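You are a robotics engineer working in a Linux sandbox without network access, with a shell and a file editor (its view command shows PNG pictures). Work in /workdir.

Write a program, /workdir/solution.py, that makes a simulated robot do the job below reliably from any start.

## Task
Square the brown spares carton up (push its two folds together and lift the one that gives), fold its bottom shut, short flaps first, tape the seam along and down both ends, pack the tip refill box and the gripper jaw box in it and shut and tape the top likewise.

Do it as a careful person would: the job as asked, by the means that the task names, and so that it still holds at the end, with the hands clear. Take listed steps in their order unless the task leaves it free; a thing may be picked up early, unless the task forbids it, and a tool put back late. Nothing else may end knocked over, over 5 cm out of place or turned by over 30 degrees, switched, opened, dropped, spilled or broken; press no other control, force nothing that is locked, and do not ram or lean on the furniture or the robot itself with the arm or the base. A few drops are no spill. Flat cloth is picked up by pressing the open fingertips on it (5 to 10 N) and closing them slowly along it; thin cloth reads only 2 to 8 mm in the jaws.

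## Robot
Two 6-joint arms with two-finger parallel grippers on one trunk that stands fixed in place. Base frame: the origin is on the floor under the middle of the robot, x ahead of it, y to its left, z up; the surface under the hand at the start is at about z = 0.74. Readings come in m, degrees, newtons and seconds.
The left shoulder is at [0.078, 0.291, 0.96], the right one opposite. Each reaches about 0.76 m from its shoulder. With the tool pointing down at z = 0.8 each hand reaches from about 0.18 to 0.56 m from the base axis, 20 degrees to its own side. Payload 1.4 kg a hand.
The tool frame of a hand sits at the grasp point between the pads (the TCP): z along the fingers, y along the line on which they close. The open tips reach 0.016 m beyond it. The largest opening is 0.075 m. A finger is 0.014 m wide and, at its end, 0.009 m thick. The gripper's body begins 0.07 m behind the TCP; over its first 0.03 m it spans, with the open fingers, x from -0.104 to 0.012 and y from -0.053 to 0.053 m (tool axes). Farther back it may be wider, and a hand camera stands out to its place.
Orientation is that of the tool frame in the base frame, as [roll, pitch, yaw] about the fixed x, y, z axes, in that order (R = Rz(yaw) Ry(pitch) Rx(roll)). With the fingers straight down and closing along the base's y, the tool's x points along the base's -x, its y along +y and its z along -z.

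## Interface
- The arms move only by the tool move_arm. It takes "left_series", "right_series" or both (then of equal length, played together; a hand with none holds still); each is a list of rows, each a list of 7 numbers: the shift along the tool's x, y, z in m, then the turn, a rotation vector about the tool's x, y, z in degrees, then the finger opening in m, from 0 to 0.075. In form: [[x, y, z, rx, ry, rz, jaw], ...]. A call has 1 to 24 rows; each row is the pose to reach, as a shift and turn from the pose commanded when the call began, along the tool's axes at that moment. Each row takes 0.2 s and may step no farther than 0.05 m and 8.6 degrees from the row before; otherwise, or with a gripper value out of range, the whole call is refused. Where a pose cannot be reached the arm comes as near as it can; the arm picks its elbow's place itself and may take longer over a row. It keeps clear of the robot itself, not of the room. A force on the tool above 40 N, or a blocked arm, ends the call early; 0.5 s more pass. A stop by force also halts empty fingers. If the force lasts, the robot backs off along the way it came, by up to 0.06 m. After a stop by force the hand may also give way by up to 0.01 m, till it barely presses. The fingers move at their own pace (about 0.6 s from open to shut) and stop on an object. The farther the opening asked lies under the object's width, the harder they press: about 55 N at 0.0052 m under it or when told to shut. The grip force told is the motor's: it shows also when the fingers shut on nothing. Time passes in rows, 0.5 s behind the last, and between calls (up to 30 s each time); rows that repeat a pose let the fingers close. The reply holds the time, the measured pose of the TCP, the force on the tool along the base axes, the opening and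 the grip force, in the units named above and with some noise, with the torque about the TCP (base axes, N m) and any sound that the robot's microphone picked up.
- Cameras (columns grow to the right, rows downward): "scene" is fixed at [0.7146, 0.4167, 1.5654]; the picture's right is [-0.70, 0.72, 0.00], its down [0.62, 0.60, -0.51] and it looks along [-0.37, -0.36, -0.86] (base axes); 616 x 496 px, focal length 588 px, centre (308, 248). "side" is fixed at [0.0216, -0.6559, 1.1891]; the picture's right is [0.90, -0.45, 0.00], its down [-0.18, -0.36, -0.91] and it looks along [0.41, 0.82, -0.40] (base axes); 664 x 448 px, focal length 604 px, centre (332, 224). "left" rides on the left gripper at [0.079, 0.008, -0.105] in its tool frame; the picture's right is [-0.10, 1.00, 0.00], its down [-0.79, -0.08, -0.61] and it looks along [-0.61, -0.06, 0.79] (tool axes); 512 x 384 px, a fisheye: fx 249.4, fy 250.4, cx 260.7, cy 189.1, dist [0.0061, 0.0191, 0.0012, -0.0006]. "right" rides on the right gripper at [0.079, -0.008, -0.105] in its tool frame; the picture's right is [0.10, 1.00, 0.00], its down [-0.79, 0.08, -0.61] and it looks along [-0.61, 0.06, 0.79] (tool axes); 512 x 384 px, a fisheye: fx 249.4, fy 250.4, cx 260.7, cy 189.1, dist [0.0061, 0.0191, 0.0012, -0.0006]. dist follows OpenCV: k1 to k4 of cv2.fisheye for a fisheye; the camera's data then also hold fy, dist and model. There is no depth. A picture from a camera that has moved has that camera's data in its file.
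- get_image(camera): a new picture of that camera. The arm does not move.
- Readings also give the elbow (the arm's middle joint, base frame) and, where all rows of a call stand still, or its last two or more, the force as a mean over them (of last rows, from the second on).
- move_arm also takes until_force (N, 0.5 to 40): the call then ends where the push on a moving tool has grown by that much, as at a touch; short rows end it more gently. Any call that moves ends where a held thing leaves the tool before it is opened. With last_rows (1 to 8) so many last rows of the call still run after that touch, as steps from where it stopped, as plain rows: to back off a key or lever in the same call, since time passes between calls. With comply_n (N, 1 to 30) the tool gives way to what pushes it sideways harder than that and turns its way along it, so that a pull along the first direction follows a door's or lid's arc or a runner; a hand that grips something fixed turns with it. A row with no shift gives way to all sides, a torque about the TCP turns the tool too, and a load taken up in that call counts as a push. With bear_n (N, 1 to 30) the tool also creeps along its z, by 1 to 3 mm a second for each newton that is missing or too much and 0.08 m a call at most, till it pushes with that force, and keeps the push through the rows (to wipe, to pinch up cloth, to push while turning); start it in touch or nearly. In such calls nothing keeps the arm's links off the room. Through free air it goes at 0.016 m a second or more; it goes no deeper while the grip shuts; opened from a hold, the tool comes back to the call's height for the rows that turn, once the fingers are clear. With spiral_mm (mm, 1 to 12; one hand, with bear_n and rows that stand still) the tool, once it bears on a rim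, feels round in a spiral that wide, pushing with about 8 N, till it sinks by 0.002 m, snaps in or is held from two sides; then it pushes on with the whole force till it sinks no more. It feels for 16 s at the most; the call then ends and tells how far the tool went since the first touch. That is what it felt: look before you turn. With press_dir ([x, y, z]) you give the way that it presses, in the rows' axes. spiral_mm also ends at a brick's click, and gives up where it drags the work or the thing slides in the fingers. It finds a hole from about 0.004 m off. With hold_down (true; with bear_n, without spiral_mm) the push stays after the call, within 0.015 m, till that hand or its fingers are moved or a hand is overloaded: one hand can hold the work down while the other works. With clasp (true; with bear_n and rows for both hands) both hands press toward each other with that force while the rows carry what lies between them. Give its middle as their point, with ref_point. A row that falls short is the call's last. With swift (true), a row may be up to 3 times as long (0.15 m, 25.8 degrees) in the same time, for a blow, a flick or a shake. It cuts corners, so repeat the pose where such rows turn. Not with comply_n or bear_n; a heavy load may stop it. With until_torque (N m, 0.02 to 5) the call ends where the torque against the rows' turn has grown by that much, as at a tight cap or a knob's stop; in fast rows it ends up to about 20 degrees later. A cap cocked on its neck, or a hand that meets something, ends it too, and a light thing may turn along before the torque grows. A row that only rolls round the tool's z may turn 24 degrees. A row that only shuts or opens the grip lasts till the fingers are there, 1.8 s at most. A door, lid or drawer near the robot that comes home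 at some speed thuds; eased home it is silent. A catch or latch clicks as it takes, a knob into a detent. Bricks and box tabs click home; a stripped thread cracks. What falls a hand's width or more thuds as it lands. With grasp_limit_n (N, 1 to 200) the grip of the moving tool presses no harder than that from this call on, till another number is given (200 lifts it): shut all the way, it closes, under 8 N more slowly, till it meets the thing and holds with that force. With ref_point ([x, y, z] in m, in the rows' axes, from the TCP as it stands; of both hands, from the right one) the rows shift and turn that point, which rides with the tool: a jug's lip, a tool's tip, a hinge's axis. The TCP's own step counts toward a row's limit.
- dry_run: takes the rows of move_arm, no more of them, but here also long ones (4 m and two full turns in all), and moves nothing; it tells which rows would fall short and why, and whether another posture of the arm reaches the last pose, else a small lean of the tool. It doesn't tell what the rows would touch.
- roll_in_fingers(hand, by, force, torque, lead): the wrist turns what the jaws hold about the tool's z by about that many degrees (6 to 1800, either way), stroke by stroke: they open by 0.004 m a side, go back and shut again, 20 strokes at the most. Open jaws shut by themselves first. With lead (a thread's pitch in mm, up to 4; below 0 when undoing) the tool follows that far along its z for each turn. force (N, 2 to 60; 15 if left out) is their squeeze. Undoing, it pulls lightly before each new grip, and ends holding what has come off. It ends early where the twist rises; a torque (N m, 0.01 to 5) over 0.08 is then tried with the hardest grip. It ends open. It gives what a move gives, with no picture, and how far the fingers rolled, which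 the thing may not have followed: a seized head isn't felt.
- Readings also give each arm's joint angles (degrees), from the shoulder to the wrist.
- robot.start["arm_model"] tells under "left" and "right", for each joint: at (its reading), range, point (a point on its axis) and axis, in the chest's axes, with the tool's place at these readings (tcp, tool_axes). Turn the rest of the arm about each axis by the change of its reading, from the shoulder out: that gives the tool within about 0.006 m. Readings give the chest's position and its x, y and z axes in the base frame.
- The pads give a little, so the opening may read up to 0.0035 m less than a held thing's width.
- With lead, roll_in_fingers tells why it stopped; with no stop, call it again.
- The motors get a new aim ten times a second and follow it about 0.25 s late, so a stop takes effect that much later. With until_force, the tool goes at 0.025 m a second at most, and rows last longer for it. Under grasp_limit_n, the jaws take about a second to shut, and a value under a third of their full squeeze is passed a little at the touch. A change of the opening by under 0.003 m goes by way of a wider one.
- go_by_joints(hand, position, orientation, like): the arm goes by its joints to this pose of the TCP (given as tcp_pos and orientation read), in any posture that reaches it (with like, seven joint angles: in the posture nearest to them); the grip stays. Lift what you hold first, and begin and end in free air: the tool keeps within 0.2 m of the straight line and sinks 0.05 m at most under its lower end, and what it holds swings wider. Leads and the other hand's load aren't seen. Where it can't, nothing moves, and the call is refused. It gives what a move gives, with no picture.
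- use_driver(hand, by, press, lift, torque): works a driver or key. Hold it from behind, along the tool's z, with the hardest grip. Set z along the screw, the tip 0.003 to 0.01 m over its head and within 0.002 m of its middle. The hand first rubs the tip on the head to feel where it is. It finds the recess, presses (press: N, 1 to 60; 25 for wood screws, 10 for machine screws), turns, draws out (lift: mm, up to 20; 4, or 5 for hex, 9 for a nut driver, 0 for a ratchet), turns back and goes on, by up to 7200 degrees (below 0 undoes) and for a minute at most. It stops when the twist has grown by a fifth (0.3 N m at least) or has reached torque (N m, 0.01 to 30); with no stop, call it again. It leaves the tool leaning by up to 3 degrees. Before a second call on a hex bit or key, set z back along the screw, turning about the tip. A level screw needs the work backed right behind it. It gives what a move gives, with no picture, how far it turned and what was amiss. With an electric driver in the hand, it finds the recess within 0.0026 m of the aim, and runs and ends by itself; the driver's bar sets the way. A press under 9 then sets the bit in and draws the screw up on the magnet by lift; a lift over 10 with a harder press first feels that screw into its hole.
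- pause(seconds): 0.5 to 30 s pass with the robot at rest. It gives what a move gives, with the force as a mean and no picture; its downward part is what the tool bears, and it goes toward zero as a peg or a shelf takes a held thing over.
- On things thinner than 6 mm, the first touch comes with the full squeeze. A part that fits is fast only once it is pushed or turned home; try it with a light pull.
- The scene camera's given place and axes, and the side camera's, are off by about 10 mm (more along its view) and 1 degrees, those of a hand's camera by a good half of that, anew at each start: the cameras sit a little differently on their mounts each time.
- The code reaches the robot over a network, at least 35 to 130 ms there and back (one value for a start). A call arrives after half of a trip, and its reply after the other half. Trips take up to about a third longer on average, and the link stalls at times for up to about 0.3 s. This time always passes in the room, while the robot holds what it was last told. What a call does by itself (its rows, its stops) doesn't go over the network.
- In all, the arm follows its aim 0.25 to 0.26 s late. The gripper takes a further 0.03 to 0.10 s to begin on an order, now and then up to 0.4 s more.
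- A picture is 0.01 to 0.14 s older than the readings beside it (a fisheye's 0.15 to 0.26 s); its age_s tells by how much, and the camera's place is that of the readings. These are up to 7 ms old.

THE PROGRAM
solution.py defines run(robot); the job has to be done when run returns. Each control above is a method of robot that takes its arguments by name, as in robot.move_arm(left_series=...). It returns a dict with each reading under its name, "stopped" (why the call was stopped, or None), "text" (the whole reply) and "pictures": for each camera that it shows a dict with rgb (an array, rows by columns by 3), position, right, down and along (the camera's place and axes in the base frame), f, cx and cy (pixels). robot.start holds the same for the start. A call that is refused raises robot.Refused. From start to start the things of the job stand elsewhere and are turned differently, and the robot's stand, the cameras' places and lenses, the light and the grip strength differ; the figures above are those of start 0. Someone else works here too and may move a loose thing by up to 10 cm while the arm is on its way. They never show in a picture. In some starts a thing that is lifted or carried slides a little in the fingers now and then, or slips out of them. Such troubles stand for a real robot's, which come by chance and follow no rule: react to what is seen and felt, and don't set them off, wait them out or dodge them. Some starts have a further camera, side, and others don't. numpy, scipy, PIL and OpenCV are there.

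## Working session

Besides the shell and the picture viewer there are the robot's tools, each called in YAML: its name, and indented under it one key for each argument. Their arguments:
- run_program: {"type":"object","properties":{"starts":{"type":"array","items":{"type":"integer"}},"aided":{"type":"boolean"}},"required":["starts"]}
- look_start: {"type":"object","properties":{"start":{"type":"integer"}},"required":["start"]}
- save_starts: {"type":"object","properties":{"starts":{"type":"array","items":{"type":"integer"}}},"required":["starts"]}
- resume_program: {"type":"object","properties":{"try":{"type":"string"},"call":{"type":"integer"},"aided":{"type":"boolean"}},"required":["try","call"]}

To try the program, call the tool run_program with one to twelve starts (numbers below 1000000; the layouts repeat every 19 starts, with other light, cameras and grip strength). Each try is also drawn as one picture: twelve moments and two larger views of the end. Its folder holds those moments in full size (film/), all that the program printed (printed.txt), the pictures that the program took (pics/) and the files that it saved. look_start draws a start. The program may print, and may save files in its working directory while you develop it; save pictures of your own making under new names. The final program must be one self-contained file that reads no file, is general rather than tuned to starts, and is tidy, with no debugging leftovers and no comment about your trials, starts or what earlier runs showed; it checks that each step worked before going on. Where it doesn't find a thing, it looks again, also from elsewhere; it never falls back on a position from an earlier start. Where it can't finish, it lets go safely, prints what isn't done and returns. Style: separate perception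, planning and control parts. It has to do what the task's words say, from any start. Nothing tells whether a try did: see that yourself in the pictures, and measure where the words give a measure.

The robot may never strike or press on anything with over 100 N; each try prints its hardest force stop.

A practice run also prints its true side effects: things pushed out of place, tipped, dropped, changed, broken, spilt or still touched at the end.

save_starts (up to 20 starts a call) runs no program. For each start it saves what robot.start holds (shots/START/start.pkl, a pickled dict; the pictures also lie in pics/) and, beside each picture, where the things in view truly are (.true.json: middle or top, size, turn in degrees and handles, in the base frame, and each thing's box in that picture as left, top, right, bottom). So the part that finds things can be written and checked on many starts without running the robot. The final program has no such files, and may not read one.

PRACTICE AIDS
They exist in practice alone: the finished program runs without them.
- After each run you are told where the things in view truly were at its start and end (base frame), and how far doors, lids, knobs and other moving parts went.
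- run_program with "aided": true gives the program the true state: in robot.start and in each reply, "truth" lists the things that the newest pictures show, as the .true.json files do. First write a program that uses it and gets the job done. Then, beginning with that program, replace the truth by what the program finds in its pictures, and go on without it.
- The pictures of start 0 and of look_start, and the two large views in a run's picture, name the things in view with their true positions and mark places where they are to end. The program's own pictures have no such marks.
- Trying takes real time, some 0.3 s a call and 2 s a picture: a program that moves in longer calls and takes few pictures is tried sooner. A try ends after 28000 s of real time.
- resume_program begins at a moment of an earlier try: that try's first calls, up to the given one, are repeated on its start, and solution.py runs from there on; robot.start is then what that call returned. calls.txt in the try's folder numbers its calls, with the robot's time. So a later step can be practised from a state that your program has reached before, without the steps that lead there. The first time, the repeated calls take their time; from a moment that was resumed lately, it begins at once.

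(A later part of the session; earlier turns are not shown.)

run_program:
  starts: [92,93,94,95,96,97,98]

```text
start 92: the program ran to its end; ended at 1284 s after 728 calls; force stops 0; side effects: none; picture: runs/092_start92/film.png
truly, at the start (base frame, m): brown spares carton middle [0.405, 0.023, 0.742], turned -82.0 degrees; tip refill box middle [0.435, 0.225, 0.761], turned 155.0 degrees; brown spares carton inside top [0.361, 0.017, 0.814], turned -82.0 degrees; gripper jaw box middle [0.622, -0.292, 0.758], turned 169.0 degrees; blue tape gun middle [0.38, -0.379, 0.769], turned -82.0 degrees; brown spares carton back bottom flap middle [0.338, -0.127, 0.75], turned to 0.0 degrees (shut 90.0, open 0.0); brown spares carton right wall middle [0.429, -0.151, 0.744], turned to 2.0 degrees (shut 90.0, open 0.0)
truly, at the end (base frame, m): brown spares carton middle [0.455, 0.022, 0.792], turned -34.0 degrees; tip refill box middle [0.372, -0.061, 0.768], turned 147.0 degrees; brown spares carton inside top [0.415, -0.038, 0.748], turned -34.0 degrees; gripper jaw box middle [0.419, -0.012, 0.765], turned -35.0 degrees; blue tape gun middle [0.382, -0.38, 0.769], turned -84.0 degrees; brown spares carton back top flap middle [0.398, -0.07, 0.843], turned to 89.7 degrees (shut 90.0, open 0.0); brown spares carton back wall middle [0.378, -0.099, 0.792], turned to 91.5 degrees (shut 90.0, open 0.0); brown spares carton right top flap middle [0.475, -0.079, 0.836], turned to 95.3 degrees (shut 90.0, open 0.0); brown spares carton left top flap middle [0.358, 0.001, 0.839], turned to 90.0 degrees (shut 90.0, open 0.0); brown spares carton left wall middle [0.328, 0.021, 0.792], turned to 88.5 degrees (shut 90.0, open 0.0); brown spares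 carton front top flap middle [0.435, -0.008, 0.843], turned to 90.3 degrees (shut 90.0, open 0.0); brown spares carton right wall middle [0.505, -0.098, 0.792], turned to 88.5 degrees (shut 90.0, open 0.0); brown spares carton back bottom flap middle [0.398, -0.07, 0.742], turned to 90.0 degrees (shut 90.0, open 0.0); brown spares carton left bottom flap middle [0.358, 0.001, 0.745], turned to 89.7 degrees (shut 90.0, open 0.0); brown spares carton front bottom flap middle [0.435, -0.008, 0.742], turned to 90.0 degrees (shut 90.0, open 0.0)
truly, parts that move: brown spares carton back bottom flap turns from 90 (shut) to 0 (open) degrees: 0 at the start, -0.9 to 90.5 on the way, 90 at the end; brown spares carton right wall turns from 90 (shut) to 0 (open) degrees: 2 at the start, 2 to 135 on the way, 88.5 at the end; brown spares carton left wall turns from 90 (shut) to 0 (open) degrees: 2 at the start, 2 to 135 on the way, 88.5 at the end; brown spares carton left bottom flap turns from 90 (shut) to 0 (open) degrees: 0 at the start, 0 to 159.7 on the way, 89.7 at the end; brown spares carton left top flap turns from 90 (shut) to 0 (open) degrees: 0 at the start, -40.1 to 133.5 on the way, 90 at the end; brown spares carton front bottom flap turns from 90 (shut) to 0 (open) degrees: 0 at the start, -1.7 to 90.5 on the way, 90 at the end; brown spares carton front top flap turns from 90 (shut) to 0 (open) degrees: 0 at the start, -1.4 to 90.4 on the way, 90.3 at the end; brown spares carton back wall turns from 90 (shut) to 0 (open) degrees: 178 at the start, 45 to 178 on the way, 91.5 at the end
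The carton is packed, shut and taped.

start 93: the program ran to its end; ended at 1299 s after 738 calls; force stops 0; side effects: none; picture: runs/092_start93/film.png
truly, at the start (base frame, m): brown spares carton middle [0.353, 0.042, 0.742], turned -84.0 degrees; tip refill box middle [0.336, 0.296, 0.761], turned -126.0 degrees; brown spares carton inside top [0.309, 0.037, 0.813], turned -84.0 degrees; gripper jaw box middle [0.613, -0.287, 0.758], turned -9.0 degrees; blue tape gun middle [0.33, -0.379, 0.769], turned -82.0 degrees; brown spares carton left wall middle [0.349, 0.077, 0.748], turned to 2.0 degrees (shut 90.0, open 0.0); brown spares carton left bottom flap middle [0.267, 0.068, 0.748], turned to 0.0 degrees (shut 90.0, open 0.0); brown spares carton front bottom flap middle [0.267, 0.032, 0.742], turned to 0.0 degrees (shut 90.0, open 0.0); brown spares carton left top flap middle [0.431, 0.086, 0.748], turned to 0.0 degrees (shut 90.0, open 0.0); brown spares carton front top flap middle [0.439, 0.052, 0.742], turned to 0.0 degrees (shut 90.0, open 0.0); brown spares carton back wall middle [0.369, -0.097, 0.751], turned to 178.0 degrees (shut 90.0, open 0.0); brown spares carton back bottom flap middle [0.283, -0.107, 0.751], turned to 0.0 degrees (shut 90.0, open 0.0); brown spares carton back top flap middle [0.454, -0.087, 0.751], turned to 0.0 degrees (shut 90.0, open 0.0); brown spares carton right wall middle [0.373, -0.132, 0.744], turned to 2.0 degrees (shut 90.0, open 0.0); brown spares carton right bottom flap middle [0.291, -0.141, 0.744], turned to -0.0 degrees (shut 90.0, open 0.0); brown spares carton right top flap middle [0.454, -0.123, 0.744], turned to -0.0 degrees (shut 90.0, open 0.0)
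truly, at the end (base frame, m): brown spares carton middle [0.465, 0.029, 0.792], turned -34.0 degrees; tip refill box middle [0.381, -0.041, 0.768], turned 145.0 degrees; brown spares carton inside top [0.426, -0.031, 0.748], turned -34.0 degrees; gripper jaw box middle [0.432, 0.002, 0.765], turned 145.0 degrees; blue tape gun middle [0.333, -0.381, 0.769], turned -82.0 degrees; brown spares carton back top flap middle [0.409, -0.063, 0.843], turned to 90.3 degrees (shut 90.0, open 0.0); brown spares carton back wall middle [0.389, -0.093, 0.792], turned to 91.5 degrees (shut 90.0, open 0.0); brown spares carton left top flap middle [0.368, 0.008, 0.839], turned to 90.0 degrees (shut 90.0, open 0.0); brown spares carton left wall middle [0.338, 0.027, 0.792], turned to 88.5 degrees (shut 90.0, open 0.0); brown spares carton right top flap middle [0.486, -0.072, 0.836], turned to 95.5 degrees (shut 90.0, open 0.0); brown spares carton front top flap middle [0.446, -0.001, 0.843], turned to 90.4 degrees (shut 90.0, open 0.0); brown spares carton right wall middle [0.516, -0.091, 0.792], turned to 88.5 degrees (shut 90.0, open 0.0); brown spares carton back bottom flap middle [0.409, -0.063, 0.742], turned to 90.0 degrees (shut 90.0, open 0.0); brown spares carton left bottom flap middle [0.368, 0.008, 0.745], turned to 89.7 degrees (shut 90.0, open 0.0); brown spares carton right bottom flap middle [0.486, -0.072, 0.745], turned to 89.7 degrees (shut 90.0, open 0.0)
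truly, parts that move: brown spares carton left wall turns from 90 (shut) to 0 (open) degrees: 2 at the start, 2 to 135 on the way, 88.5 at the end; brown spares carton left bottom flap turns from 90 (shut) to 0 (open) degrees: 0 at the start, 0 to 159.7 on the way, 89.7 at the end; brown spares carton front bottom flap turns from 90 (shut) to 0 (open) degrees: 0 at the start, 0 to 90.5 on the way, 90 at the end; brown spares carton left top flap turns from 90 (shut) to 0 (open) degrees: 0 at the start, -43.1 to 133.6 on the way, 90 at the end; brown spares carton front top flap turns from 90 (shut) to 0 (open) degrees: 0 at the start, -1.7 to 90.5 on the way, 90.4 at the end; brown spares carton back wall turns from 90 (shut) to 0 (open) degrees: 178 at the start, 45 to 178 on the way, 91.5 at the end; brown spares carton back bottom flap turns from 90 (shut) to 0 (open) degrees: 0 at the start, -0.2 to 90.5 on the way, 90 at the end; brown spares carton back top flap turns from 90 (shut) to 0 (open) degrees: 0 at the start, -0.6 to 90.6 on the way, 90.3 at the end
A step was interrupted: the back flap sprang back.
A step was interrupted: the back flap sprang back.
The carton is packed, shut and taped.

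start 94: the program ran to its end; ended at 1219 s after 695 calls; force stops 0; side effects: none; picture: runs/092_start94/film.png
truly, at the start (base frame, m): brown spares carton middle [0.398, -0.006, 0.742], turned -100.0 degrees; tip refill box middle [0.478, 0.353, 0.761], turned 61.0 degrees; brown spares carton inside top [0.354, 0.002, 0.814], turned -100.0 degrees; gripper jaw box middle [0.51, -0.376, 0.758], turned -88.0 degrees; brown spares carton back wall middle [0.375, -0.144, 0.75], turned to 178.0 degrees (shut 90.0, open 0.0); brown spares carton back bottom flap middle [0.29, -0.129, 0.75], turned to 0.0 degrees (shut 90.0, open 0.0); brown spares carton right bottom flap middle [0.287, -0.164, 0.744], turned to -0.0 degrees (shut 90.0, open 0.0); brown spares carton back top flap middle [0.46, -0.158, 0.75], turned to 0.0 degrees (shut 90.0, open 0.0); blue tape gun middle [0.33, -0.329, 0.769], turned -82.0 degrees; brown spares carton front bottom flap middle [0.313, 0.009, 0.742], turned to 0.0 degrees (shut 90.0, open 0.0); brown spares carton front top flap middle [0.484, -0.02, 0.742], turned to 0.0 degrees (shut 90.0, open 0.0); brown spares carton left wall middle [0.404, 0.029, 0.749], turned to 2.0 degrees (shut 90.0, open 0.0); brown spares carton left bottom flap middle [0.323, 0.043, 0.749], turned to 0.0 degrees (shut 90.0, open 0.0); brown spares carton left top flap middle [0.486, 0.015, 0.749], turned to 0.0 degrees (shut 90.0, open 0.0); leaflet middle [0.65, -0.005, 0.873], turned -99.0 degrees
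truly, at the end (base frame, m): brown spares carton middle [0.449, 0.015, 0.792], turned -38.0 degrees; tip refill box middle [0.36, -0.054, 0.768], turned -42.0 degrees; brown spares carton inside top [0.405, -0.042, 0.748], turned -38.0 degrees; gripper jaw box middle [0.41, -0.003, 0.765], turned 142.0 degrees; blue tape gun middle [0.328, -0.332, 0.769], turned -83.0 degrees; brown spares carton back top flap middle [0.385, -0.072, 0.843], turned to 90.3 degrees (shut 90.0, open 0.0); brown spares carton back wall middle [0.364, -0.101, 0.792], turned to 91.5 degrees (shut 90.0, open 0.0); brown spares carton right top flap middle [0.462, -0.087, 0.836], turned to 94.6 degrees (shut 90.0, open 0.0); brown spares carton left top flap middle [0.35, 0.001, 0.839], turned to 90.0 degrees (shut 90.0, open 0.0); brown spares carton left wall middle [0.322, 0.023, 0.792], turned to 88.5 degrees (shut 90.0, open 0.0); brown spares carton right wall middle [0.491, -0.108, 0.792], turned to 88.5 degrees (shut 90.0, open 0.0); brown spares carton front top flap middle [0.427, -0.013, 0.843], turned to 90.3 degrees (shut 90.0, open 0.0); brown spares carton back bottom flap middle [0.385, -0.072, 0.742], turned to 90.0 degrees (shut 90.0, open 0.0); brown spares carton right bottom flap middle [0.462, -0.087, 0.745], turned to 89.7 degrees (shut 90.0, open 0.0); brown spares carton left bottom flap middle [0.35, 0.001, 0.745], turned to 89.7 degrees (shut 90.0, open 0.0); brown spares carton front bottom flap middle [0.427, -0.013, 0.742], turned to 90.0 degrees (shut 90.0, open 0.0)
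truly, parts that move: brown spares carton back wall turns from 90 (shut) to 0 (open) degrees: 178 at the start, 45 to 178 on the way, 91.5 at the end; brown spares carton back bottom flap turns from 90 (shut) to 0 (open) degrees: 0 at the start, -0.6 to 90.5 on the way, 90 at the end; brown spares carton right bottom flap turns from 90 (shut) to 0 (open) degrees: -0 at the start, -0 to 159.6 on the way, 89.7 at the end; brown spares carton back top flap turns from 90 (shut) to 0 (open) degrees: 0 at the start, -0.4 to 90.5 on the way, 90.3 at the end; brown spares carton front bottom flap turns from 90 (shut) to 0 (open) degrees: 0 at the start, 0 to 90.5 on the way, 90 at the end; brown spares carton front top flap turns from 90 (shut) to 0 (open) degrees: 0 at the start, -1.7 to 90.5 on the way, 90.3 at the end; brown spares carton left wall turns from 90 (shut) to 0 (open) degrees: 2 at the start, 2 to 135 on the way, 88.5 at the end; brown spares carton left bottom flap turns from 90 (shut) to 0 (open) degrees: 0 at the start, 0 to 160.2 on the way, 89.7 at the end
A step was interrupted: the tip refill box has moved.
The carton is packed, shut and taped.

start 95: the program ran to its end; ended at 1198 s after 695 calls; force stops 0; side effects: none; picture: runs/092_start95/film.png
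truly, at the start (base frame, m): brown spares carton middle [0.37, 0.056, 0.742], turned -118.0 degrees; tip refill box middle [0.371, 0.332, 0.761], turned 128.0 degrees; brown spares carton inside top [0.331, 0.076, 0.814], turned -118.0 degrees; gripper jaw box middle [0.51, -0.242, 0.758], turned 130.0 degrees; brown spares carton back wall middle [0.305, -0.068, 0.75], turned to 178.0 degrees (shut 90.0, open 0.0); brown spares carton right wall middle [0.289, -0.099, 0.744], turned to 2.0 degrees (shut 90.0, open 0.0); brown spares carton back top flap middle [0.382, -0.108, 0.75], turned to 0.0 degrees (shut 90.0, open 0.0); brown spares carton right top flap middle [0.362, -0.137, 0.744], turned to -0.0 degrees (shut 90.0, open 0.0); brown spares carton back bottom flap middle [0.229, -0.028, 0.75], turned to 0.0 degrees (shut 90.0, open 0.0); brown spares carton left bottom flap middle [0.314, 0.125, 0.748], turned to 0.0 degrees (shut 90.0, open 0.0); brown spares carton right bottom flap middle [0.216, -0.061, 0.744], turned to -0.0 degrees (shut 90.0, open 0.0); brown spares carton front bottom flap middle [0.294, 0.096, 0.742], turned to 0.0 degrees (shut 90.0, open 0.0); brown spares carton front top flap middle [0.447, 0.016, 0.742], turned to 0.0 degrees (shut 90.0, open 0.0); brown spares carton left wall middle [0.387, 0.087, 0.748], turned to 2.0 degrees (shut 90.0, open 0.0); brown spares carton left top flap middle [0.46, 0.049, 0.748], turned to 0.0 degrees (shut 90.0, open 0.0); blue tape gun middle [0.33, -0.329, 0.769], turned -82.0 degrees
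truly, at the end (base frame, m): brown spares carton middle [0.46, 0.022, 0.792], turned -33.0 degrees; tip refill box middle [0.374, -0.058, 0.768], turned 148.0 degrees; brown spares carton inside top [0.421, -0.038, 0.748], turned -33.0 degrees; gripper jaw box middle [0.421, -0.004, 0.765], turned -36.0 degrees; blue tape gun middle [0.329, -0.342, 0.769], turned -85.0 degrees; brown spares carton back top flap middle [0.404, -0.07, 0.843], turned to 90.0 degrees (shut 90.0, open 0.0); brown spares carton back wall middle [0.384, -0.1, 0.792], turned to 91.5 degrees (shut 90.0, open 0.0); brown spares carton right top flap middle [0.481, -0.078, 0.836], turned to 95.0 degrees (shut 90.0, open 0.0); brown spares carton left top flap middle [0.363, 0.0, 0.839], turned to 90.0 degrees (shut 90.0, open 0.0); brown spares carton left wall middle [0.332, 0.019, 0.792], turned to 88.5 degrees (shut 90.0, open 0.0); brown spares carton front top flap middle [0.44, -0.008, 0.843], turned to 90.3 degrees (shut 90.0, open 0.0); brown spares carton right wall middle [0.512, -0.097, 0.792], turned to 88.5 degrees (shut 90.0, open 0.0); brown spares carton back bottom flap middle [0.404, -0.07, 0.742], turned to 90.0 degrees (shut 90.0, open 0.0); brown spares carton right bottom flap middle [0.481, -0.078, 0.745], turned to 89.7 degrees (shut 90.0, open 0.0); brown spares carton left bottom flap middle [0.363, 0.0, 0.745], turned to 89.7 degrees (shut 90.0, open 0.0)
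truly, parts that move: brown spares carton back wall turns from 90 (shut) to 0 (open) degrees: 178 at the start, 45 to 178 on the way, 91.5 at the end; brown spares carton right wall turns from 90 (shut) to 0 (open) degrees: 2 at the start, 2 to 135 on the way, 88.5 at the end; brown spares carton back top flap turns from 90 (shut) to 0 (open) degrees: 0 at the start, -0.7 to 90.1 on the way, 90 at the end; brown spares carton right top flap turns from 90 (shut) to 0 (open) degrees: -0 at the start, -38.8 to 159.9 on the way, 95 at the end; brown spares carton back bottom flap turns from 90 (shut) to 0 (open) degrees: 0 at the start, -0.9 to 90.5 on the way, 90 at the end; brown spares carton left bottom flap turns from 90 (shut) to 0 (open) degrees: 0 at the start, 0 to 160 on the way, 89.7 at the end; brown spares carton right bottom flap turns from 90 (shut) to 0 (open) degrees: -0 at the start, -0 to 159.7 on the way, 89.7 at the end; brown spares carton front bottom flap turns from 90 (shut) to 0 (open) degrees: 0 at the start, 0 to 90.5 on the way, 90.1 at the end
The carton is packed, shut and taped.

start 96: the program ran to its end; ended at 1266 s after 704 calls; force stops 0; side effects: none; picture: runs/092_start96/film.png
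truly, at the start (base frame, m): brown spares carton middle [0.455, 0.088, 0.742], turned -106.0 degrees; tip refill box middle [0.516, 0.347, 0.761], turned 1.0 degrees; brown spares carton inside top [0.412, 0.1, 0.813], turned -106.0 degrees; gripper jaw box middle [0.578, -0.242, 0.758], turned -132.0 degrees; blue tape gun middle [0.38, -0.329, 0.769], turned -82.0 degrees; brown spares carton right wall middle [0.407, -0.081, 0.744], turned to 2.0 degrees (shut 90.0, open 0.0); brown spares carton right bottom flap middle [0.328, -0.058, 0.744], turned to -0.0 degrees (shut 90.0, open 0.0)
truly, at the end (base frame, m): brown spares carton middle [0.468, 0.039, 0.792], turned -32.0 degrees; tip refill box middle [0.385, -0.043, 0.768], turned -32.0 degrees; brown spares carton inside top [0.43, -0.022, 0.748], turned -32.0 degrees; gripper jaw box middle [0.431, 0.006, 0.765], turned -33.0 degrees; blue tape gun middle [0.377, -0.333, 0.769], turned -84.0 degrees; brown spares carton back top flap middle [0.413, -0.054, 0.843], turned to 90.3 degrees (shut 90.0, open 0.0); brown spares carton back wall middle [0.394, -0.085, 0.792], turned to 91.6 degrees (shut 90.0, open 0.0); brown spares carton left top flap middle [0.371, 0.016, 0.839], turned to 90.0 degrees (shut 90.0, open 0.0); brown spares carton right top flap middle [0.491, -0.062, 0.836], turned to 95.3 degrees (shut 90.0, open 0.0); brown spares carton left wall middle [0.341, 0.034, 0.792], turned to 88.4 degrees (shut 90.0, open 0.0); brown spares carton front top flap middle [0.449, 0.009, 0.843], turned to 90.3 degrees (shut 90.0, open 0.0); brown spares carton right wall middle [0.521, -0.08, 0.792], turned to 88.4 degrees (shut 90.0, open 0.0); brown spares carton back bottom flap middle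 [0.413, -0.054, 0.742], turned to 90.0 degrees (shut 90.0, open 0.0); brown spares carton left bottom flap middle [0.371, 0.016, 0.745], turned to 89.7 degrees (shut 90.0, open 0.0); brown spares carton right bottom flap middle [0.491, -0.061, 0.745], turned to 89.7 degrees (shut 90.0, open 0.0)
truly, parts that move: brown spares carton right wall turns from 90 (shut) to 0 (open) degrees: 2 at the start, 2 to 135 on the way, 88.4 at the end; brown spares carton right bottom flap turns from 90 (shut) to 0 (open) degrees: -0 at the start, -0 to 160.3 on the way, 89.7 at the end; brown spares carton left bottom flap turns from 90 (shut) to 0 (open) degrees: 0 at the start, 0 to 159.7 on the way, 89.7 at the end; brown spares carton left wall turns from 90 (shut) to 0 (open) degrees: 2 at the start, 2 to 135 on the way, 88.4 at the end; brown spares carton front bottom flap turns from 90 (shut) to 0 (open) degrees: 0 at the start, 0 to 90.6 on the way, 90.1 at the end; brown spares carton left top flap turns from 90 (shut) to 0 (open) degrees: 0 at the start, -48.1 to 133.5 on the way, 90 at the end; brown spares carton front top flap turns from 90 (shut) to 0 (open) degrees: 0 at the start, -1.1 to 90.3 on the way, 90.3 at the end; brown spares carton back bottom flap turns from 90 (shut) to 0 (open) degrees: 0 at the start, -0.7 to 90.5 on the way, 90 at the end
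The carton is packed, shut and taped.

start 97: the program ran to its end; ended at 647 s after 331 calls; force stops 0; side effects: none; picture: runs/092_start97/film.png
truly, at the start (base frame, m): tip refill box middle [0.485, 0.206, 0.761], turned -52.0 degrees; brown spares carton inside top [0.345, -0.05, 0.813], turned -90.0 degrees; gripper jaw box middle [0.536, -0.48, 0.758], turned -148.0 degrees; brown spares carton left bottom flap middle [0.308, -0.015, 0.748], turned to 0.0 degrees (shut 90.0, open 0.0); brown spares carton left wall middle [0.39, -0.015, 0.748], turned to 2.0 degrees (shut 90.0, open 0.0); blue tape gun middle [0.33, -0.479, 0.769], turned -82.0 degrees; brown spares carton front bottom flap middle [0.304, -0.05, 0.742], turned to 0.0 degrees (shut 90.0, open 0.0); brown spares carton left top flap middle [0.472, -0.015, 0.748], turned to 0.0 degrees (shut 90.0, open 0.0); brown spares carton front top flap middle [0.476, -0.05, 0.742], turned to 0.0 degrees (shut 90.0, open 0.0); brown spares carton back bottom flap middle [0.304, -0.19, 0.751], turned to 0.0 degrees (shut 90.0, open 0.0); brown spares carton back wall middle [0.39, -0.19, 0.751], turned to 178.0 degrees (shut 90.0, open 0.0); brown spares carton right bottom flap middle [0.308, -0.225, 0.744], turned to -0.0 degrees (shut 90.0, open 0.0); brown spares carton back top flap middle [0.476, -0.19, 0.751], turned to 0.0 degrees (shut 90.0, open 0.0); brown spares carton right wall middle [0.39, -0.225, 0.744], turned to 2.0 degrees (shut 90.0, open 0.0); brown spares carton right top flap middle [0.472, -0.225, 0.744], turned to -0.0 degrees (shut 90.0, open 0.0); leaflet middle [0.714, -0.12, 0.873], turned -90.0 degrees
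truly, at the end (base frame, m): brown spares carton middle [0.397, -0.083, 0.861], turned -28.0 degrees; tip refill box middle [0.43, 0.392, 0.761], turned -51.0 degrees; brown spares carton inside top [0.431, -0.02, 0.906], turned -28.0 degrees; gripper jaw box middle [0.536, -0.48, 0.758], turned -148.0 degrees; blue tape gun middle [0.274, -0.26, 0.769], turned -84.0 degrees; brown spares carton front bottom flap middle [0.411, -0.058, 0.934], turned to 53.1 degrees (shut 90.0, open 0.0); brown spares carton left wall middle [0.34, 0.029, 0.861], turned to 87.2 degrees (shut 90.0, open 0.0); brown spares carton left bottom flap middle [0.371, 0.011, 0.905], turned to 94.9 degrees (shut 90.0, open 0.0); brown spares carton right bottom flap middle [0.498, -0.053, 0.905], turned to 95.1 degrees (shut 90.0, open 0.0); brown spares carton front top flap middle [0.398, -0.082, 0.775], turned to 1.3 degrees (shut 90.0, open 0.0); brown spares carton back bottom flap middle [0.457, 0.015, 0.934], turned to 53.1 degrees (shut 90.0, open 0.0); brown spares carton back wall middle [0.471, 0.041, 0.861], turned to 92.8 degrees (shut 90.0, open 0.0); brown spares carton right wall middle [0.528, -0.071, 0.861], turned to 87.2 degrees (shut 90.0, open 0.0); brown spares carton left top flap middle [0.34, 0.029, 0.779], turned to 0.0 degrees (shut 90.0, open 0.0); brown spares carton right top flap middle [0.528, -0.072, 0.779], turned to 0.0 degrees (shut 90.0, open 0.0); brown spares carton back top flap middle [0.471, 0.04, 0.775], turned to 1.3 degrees (shut 90.0, open 0.0)
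truly, parts that move: brown spares carton left bottom flap turns from 90 (shut) to 0 (open) degrees: 0 at the start, 0 to 159.8 on the way, 94.9 at the end; brown spares carton left wall turns from 90 (shut) to 0 (open) degrees: 2 at the start, 2 to 135 on the way, 87.2 at the end; brown spares carton front bottom flap turns from 90 (shut) to 0 (open) degrees: 0 at the start, 0 to 90.6 on the way, 53.1 at the end; brown spares carton left top flap turns from 90 (shut) to 0 (open) degrees: 0 at the start, 0 to 0 on the way, 0 at the end; brown spares carton front top flap turns from 90 (shut) to 0 (open) degrees: 0 at the start, -1.8 to 2.2 on the way, 1.3 at the end; brown spares carton back bottom flap turns from 90 (shut) to 0 (open) degrees: 0 at the start, -0.3 to 90.5 on the way, 53.1 at the end; brown spares carton back wall turns from 90 (shut) to 0 (open) degrees: 178 at the start, 45 to 178 on the way, 92.8 at the end; brown spares carton right bottom flap turns from 90 (shut) to 0 (open) degrees: -0 at the start, -0 to 160.2 on the way, 95.1 at the end
A step was interrupted: stopped in row 7 (right hand): the arm was blocked; the commanded pose is now the measured one.
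A step was interrupted: stopped in row 8 (right hand): the arm was blocked; the commanded pose is now the measured one.
A step was interrupted: the tape gun slipped from the fingers.
A step was interrupted: stopped in row 1 (right hand): the held thing left the tool; the commanded pose is now the measured one.
Gave up: the tape gun is nowhere to be seen. Not done: fold its bottom shut and tape it; turn the carton over; pack the tip refill box; push it to one side; pack the gripper jaw box; fold the top shut and tape it; take the hands away.

start 98: the program ran to its end; ended at 1257 s after 730 calls; force stops 0; side effects: none; picture: runs/092_start98/film.png
truly, at the start (base frame, m): brown spares carton middle [0.419, 0.138, 0.742], turned -124.0 degrees; tip refill box middle [0.438, 0.363, 0.761], turned 97.0 degrees; brown spares carton inside top [0.383, 0.163, 0.813], turned -124.0 degrees; gripper jaw box middle [0.518, -0.272, 0.758], turned 24.0 degrees; brown spares carton back top flap middle [0.412, -0.027, 0.751], turned to 0.0 degrees (shut 90.0, open 0.0); brown spares carton back wall middle [0.34, 0.022, 0.751], turned to 178.0 degrees (shut 90.0, open 0.0); brown spares carton right bottom flap middle [0.252, 0.04, 0.744], turned to -0.0 degrees (shut 90.0, open 0.0); brown spares carton back bottom flap middle [0.269, 0.071, 0.751], turned to 0.0 degrees (shut 90.0, open 0.0); blue tape gun middle [0.33, -0.279, 0.769], turned -82.0 degrees; brown spares carton front top flap middle [0.491, 0.089, 0.742], turned to 0.0 degrees (shut 90.0, open 0.0); brown spares carton left top flap middle [0.507, 0.12, 0.748], turned to 0.0 degrees (shut 90.0, open 0.0); brown spares carton left wall middle [0.439, 0.167, 0.748], turned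 to 2.0 degrees (shut 90.0, open 0.0); brown spares carton front bottom flap middle [0.348, 0.186, 0.742], turned to 0.0 degrees (shut 90.0, open 0.0); brown spares carton left bottom flap middle [0.371, 0.213, 0.748], turned to 0.0 degrees (shut 90.0, open 0.0)
truly, at the end (base frame, m): brown spares carton middle [0.472, 0.033, 0.792], turned -33.0 degrees; tip refill box middle [0.396, -0.051, 0.768], turned -36.0 degrees; brown spares carton inside top [0.433, -0.027, 0.748], turned -33.0 degrees; blue tape gun middle [0.333, -0.281, 0.769], turned -80.0 degrees; brown spares carton back top flap middle [0.416, -0.059, 0.843], turned to 90.2 degrees (shut 90.0, open 0.0); brown spares carton back wall middle [0.396, -0.089, 0.792], turned to 91.5 degrees (shut 90.0, open 0.0); brown spares carton right top flap middle [0.493, -0.068, 0.836], turned to 95.0 degrees (shut 90.0, open 0.0); brown spares carton left top flap middle [0.375, 0.012, 0.839], turned to 90.0 degrees (shut 90.0, open 0.0); brown spares carton left wall middle [0.344, 0.03, 0.792], turned to 88.5 degrees (shut 90.0, open 0.0); brown spares carton right wall middle [0.523, -0.087, 0.792], turned to 88.5 degrees (shut 90.0, open 0.0); brown spares carton front top flap middle [0.452, 0.003, 0.843], turned to 90.3 degrees (shut 90.0, open 0.0); brown spares carton back bottom flap middle [0.416, -0.059, 0.742], turned to 90.0 degrees (shut 90.0, open 0.0); brown spares carton left bottom flap middle [0.375, 0.012, 0.745], turned to 89.7 degrees (shut 90.0, open 0.0); brown spares carton front bottom flap middle [0.452, 0.003, 0.742], turned to 90.0 degrees (shut 90.0, open 0.0)
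truly, parts that move: brown spares carton back top flap turns from 90 (shut) to 0 (open) degrees: 0 at the start, -0.2 to 90.4 on the way, 90.2 at the end; brown spares carton back wall turns from 90 (shut) to 0 (open) degrees: 178 at the start, 45 to 178 on the way, 91.5 at the end; brown spares carton right bottom flap turns from 90 (shut) to 0 (open) degrees: -0 at the start, -0 to 160.5 on the way, 89.7 at the end; brown spares carton back bottom flap turns from 90 (shut) to 0 (open) degrees: 0 at the start, -1.2 to 90.5 on the way, 90 at the end; brown spares carton front top flap turns from 90 (shut) to 0 (open) degrees: 0 at the start, -1.6 to 90.4 on the way, 90.3 at the end; brown spares carton left top flap turns from 90 (shut) to 0 (open) degrees: 0 at the start, -38.5 to 133.5 on the way, 90 at the end; brown spares carton left wall turns from 90 (shut) to 0 (open) degrees: 2 at the start, 2 to 135 on the way, 88.5 at the end; brown spares carton front bottom flap turns from 90 (shut) to 0 (open) degrees: 0 at the start, 0 to 90.6 on the way, 90 at the end
The carton is packed, shut and taped.
```

```bash
cd /workdir && md5sum solution.py && ls runs/092_start97 runs/092_start97/film && ls runs/092_start97/pics | tail -40 && cat runs/092_start97/printed.txt && tail -90 runs/092_start97/calls.txt | cut -c1-220
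```

```text
f6ead48028aaf44566e4362f109f61b5  solution.py
runs/092_start97:
calls.txt
film
film.png
pics
printed.txt
solution.py

runs/092_start97/film:
00_0s.png
01_37s.png
02_92s.png
03_147s.png
04_199s.png
05_294s.png
06_387s.png
07_428s.png
08_476s.png
09_524s.png
10_576s.png
11_647s.png
317_left.json
317_left.png
318_right.json
318_right.png
320_scene.json
320_scene.png
321_left.json
321_left.png
322_right.json
322_right.png
341_scene.json
341_scene.png
342_left.json
342_left.png
343_right.json
343_right.png
346_scene.json
346_scene.png
347_left.json
347_left.png
348_right.json
348_right.png
350_scene.json
350_scene.png
351_left.json
351_left.png
352_right.json
352_right.png
355_scene.json
355_scene.png
356_left.json
356_left.png
357_right.json
357_right.png
360_scene.json
360_scene.png
361_left.json
361_left.png
362_right.json
362_right.png
A step was interrupted: stopped in row 7 (right hand): the arm was blocked; the commanded pose is now the measured one.
A step was interrupted: stopped in row 8 (right hand): the arm was blocked; the commanded pose is now the measured one.
A step was interrupted: the tape gun slipped from the fingers.
A step was interrupted: stopped in row 1 (right hand): the held thing left the tool; the commanded pose is now the measured one.
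Gave up: the tape gun is nowhere to be seen. Not done: fold its bottom shut and tape it; turn the carton over; pack the tip refill box; push it to one side; pack the gripper jaw box; fold the top shut and tape it; take the hands away.
242 428.2 s get_image
243 430.1 s move_arm
244 430.9 s move_arm
245 431.7 s move_arm
246 434.1 s move_arm
247 435.2 s move_arm
248 441.4 s move_arm
249 442.1 s go_by_joints
250 442.9 s go_by_joints
251 444.4 s move_arm
252 444.4 s get_image
253 445.3 s go_by_joints
254 446.1 s go_by_joints
255 452.0 s move_arm
256 452.7 s move_arm
257 453.5 s move_arm
258 453.5 s get_image
259 453.8 s get_image
260 453.8 s get_image
261 454.0 s get_image
262 457.4 s move_arm
263 457.4 s get_image
264 457.7 s get_image
265 457.9 s get_image
266 461.0 s move_arm
267 462.6 s pause
268 463.4 s move_arm
269 464.8 s move_arm
270 466.0 s move_arm
271 466.8 s go_by_joints
272 467.6 s go_by_joints
273 471.6 s move_arm
274 476.2 s move_arm
275 476.2 s get_image
276 476.5 s get_image
277 479.7 s move_arm
278 483.3 s move_arm
279 484.3 s move_arm
280 484.3 s get_image
281 488.9 s move_arm
282 489.6 s move_arm
283 490.4 s move_arm
284 491.1 s move_arm
285 491.2 s get_image
286 491.4 s get_image
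287 491.5 s get_image
288 495.0 s move_arm
289 495.0 s get_image
290 495.3 s get_image
291 495.4 s get_image
292 498.8 s move_arm
293 500.4 s pause
294 501.1 s move_arm
295 502.5 s move_arm
296 503.6 s move_arm
297 504.5 s go_by_joints
298 505.3 s go_by_joints
299 509.3 s move_arm
300 514.0 s move_arm
301 515.5 s pause
302 516.2 s move_arm
303 517.8 s pause
304 518.5 s move_arm
305 519.5 s go_by_joints
306 520.3 s go_by_joints
307 521.1 s move_arm
308 523.5 s move_arm
309 523.6 s get_image
310 523.9 s get_image
311 524.0 s get_image
312 527.6 s move_arm
313 530.0 s move_arm
314 530.0 s get_image
315 530.3 s get_image
316 530.4 s get_image
317 546.5 s move_arm
318 546.5 s get_image
319 546.8 s get_image
320 546.9 s get_image
321 576.3 s move_arm
322 576.4 s get_image
323 576.7 s get_image
324 576.8 s get_image
325 610.2 s move_arm
326 610.2 s get_image
327 610.5 s get_image
328 610.6 s get_image
329 642.1 s pause
330 642.9 s move_arm
331 646.6 s move_arm
```

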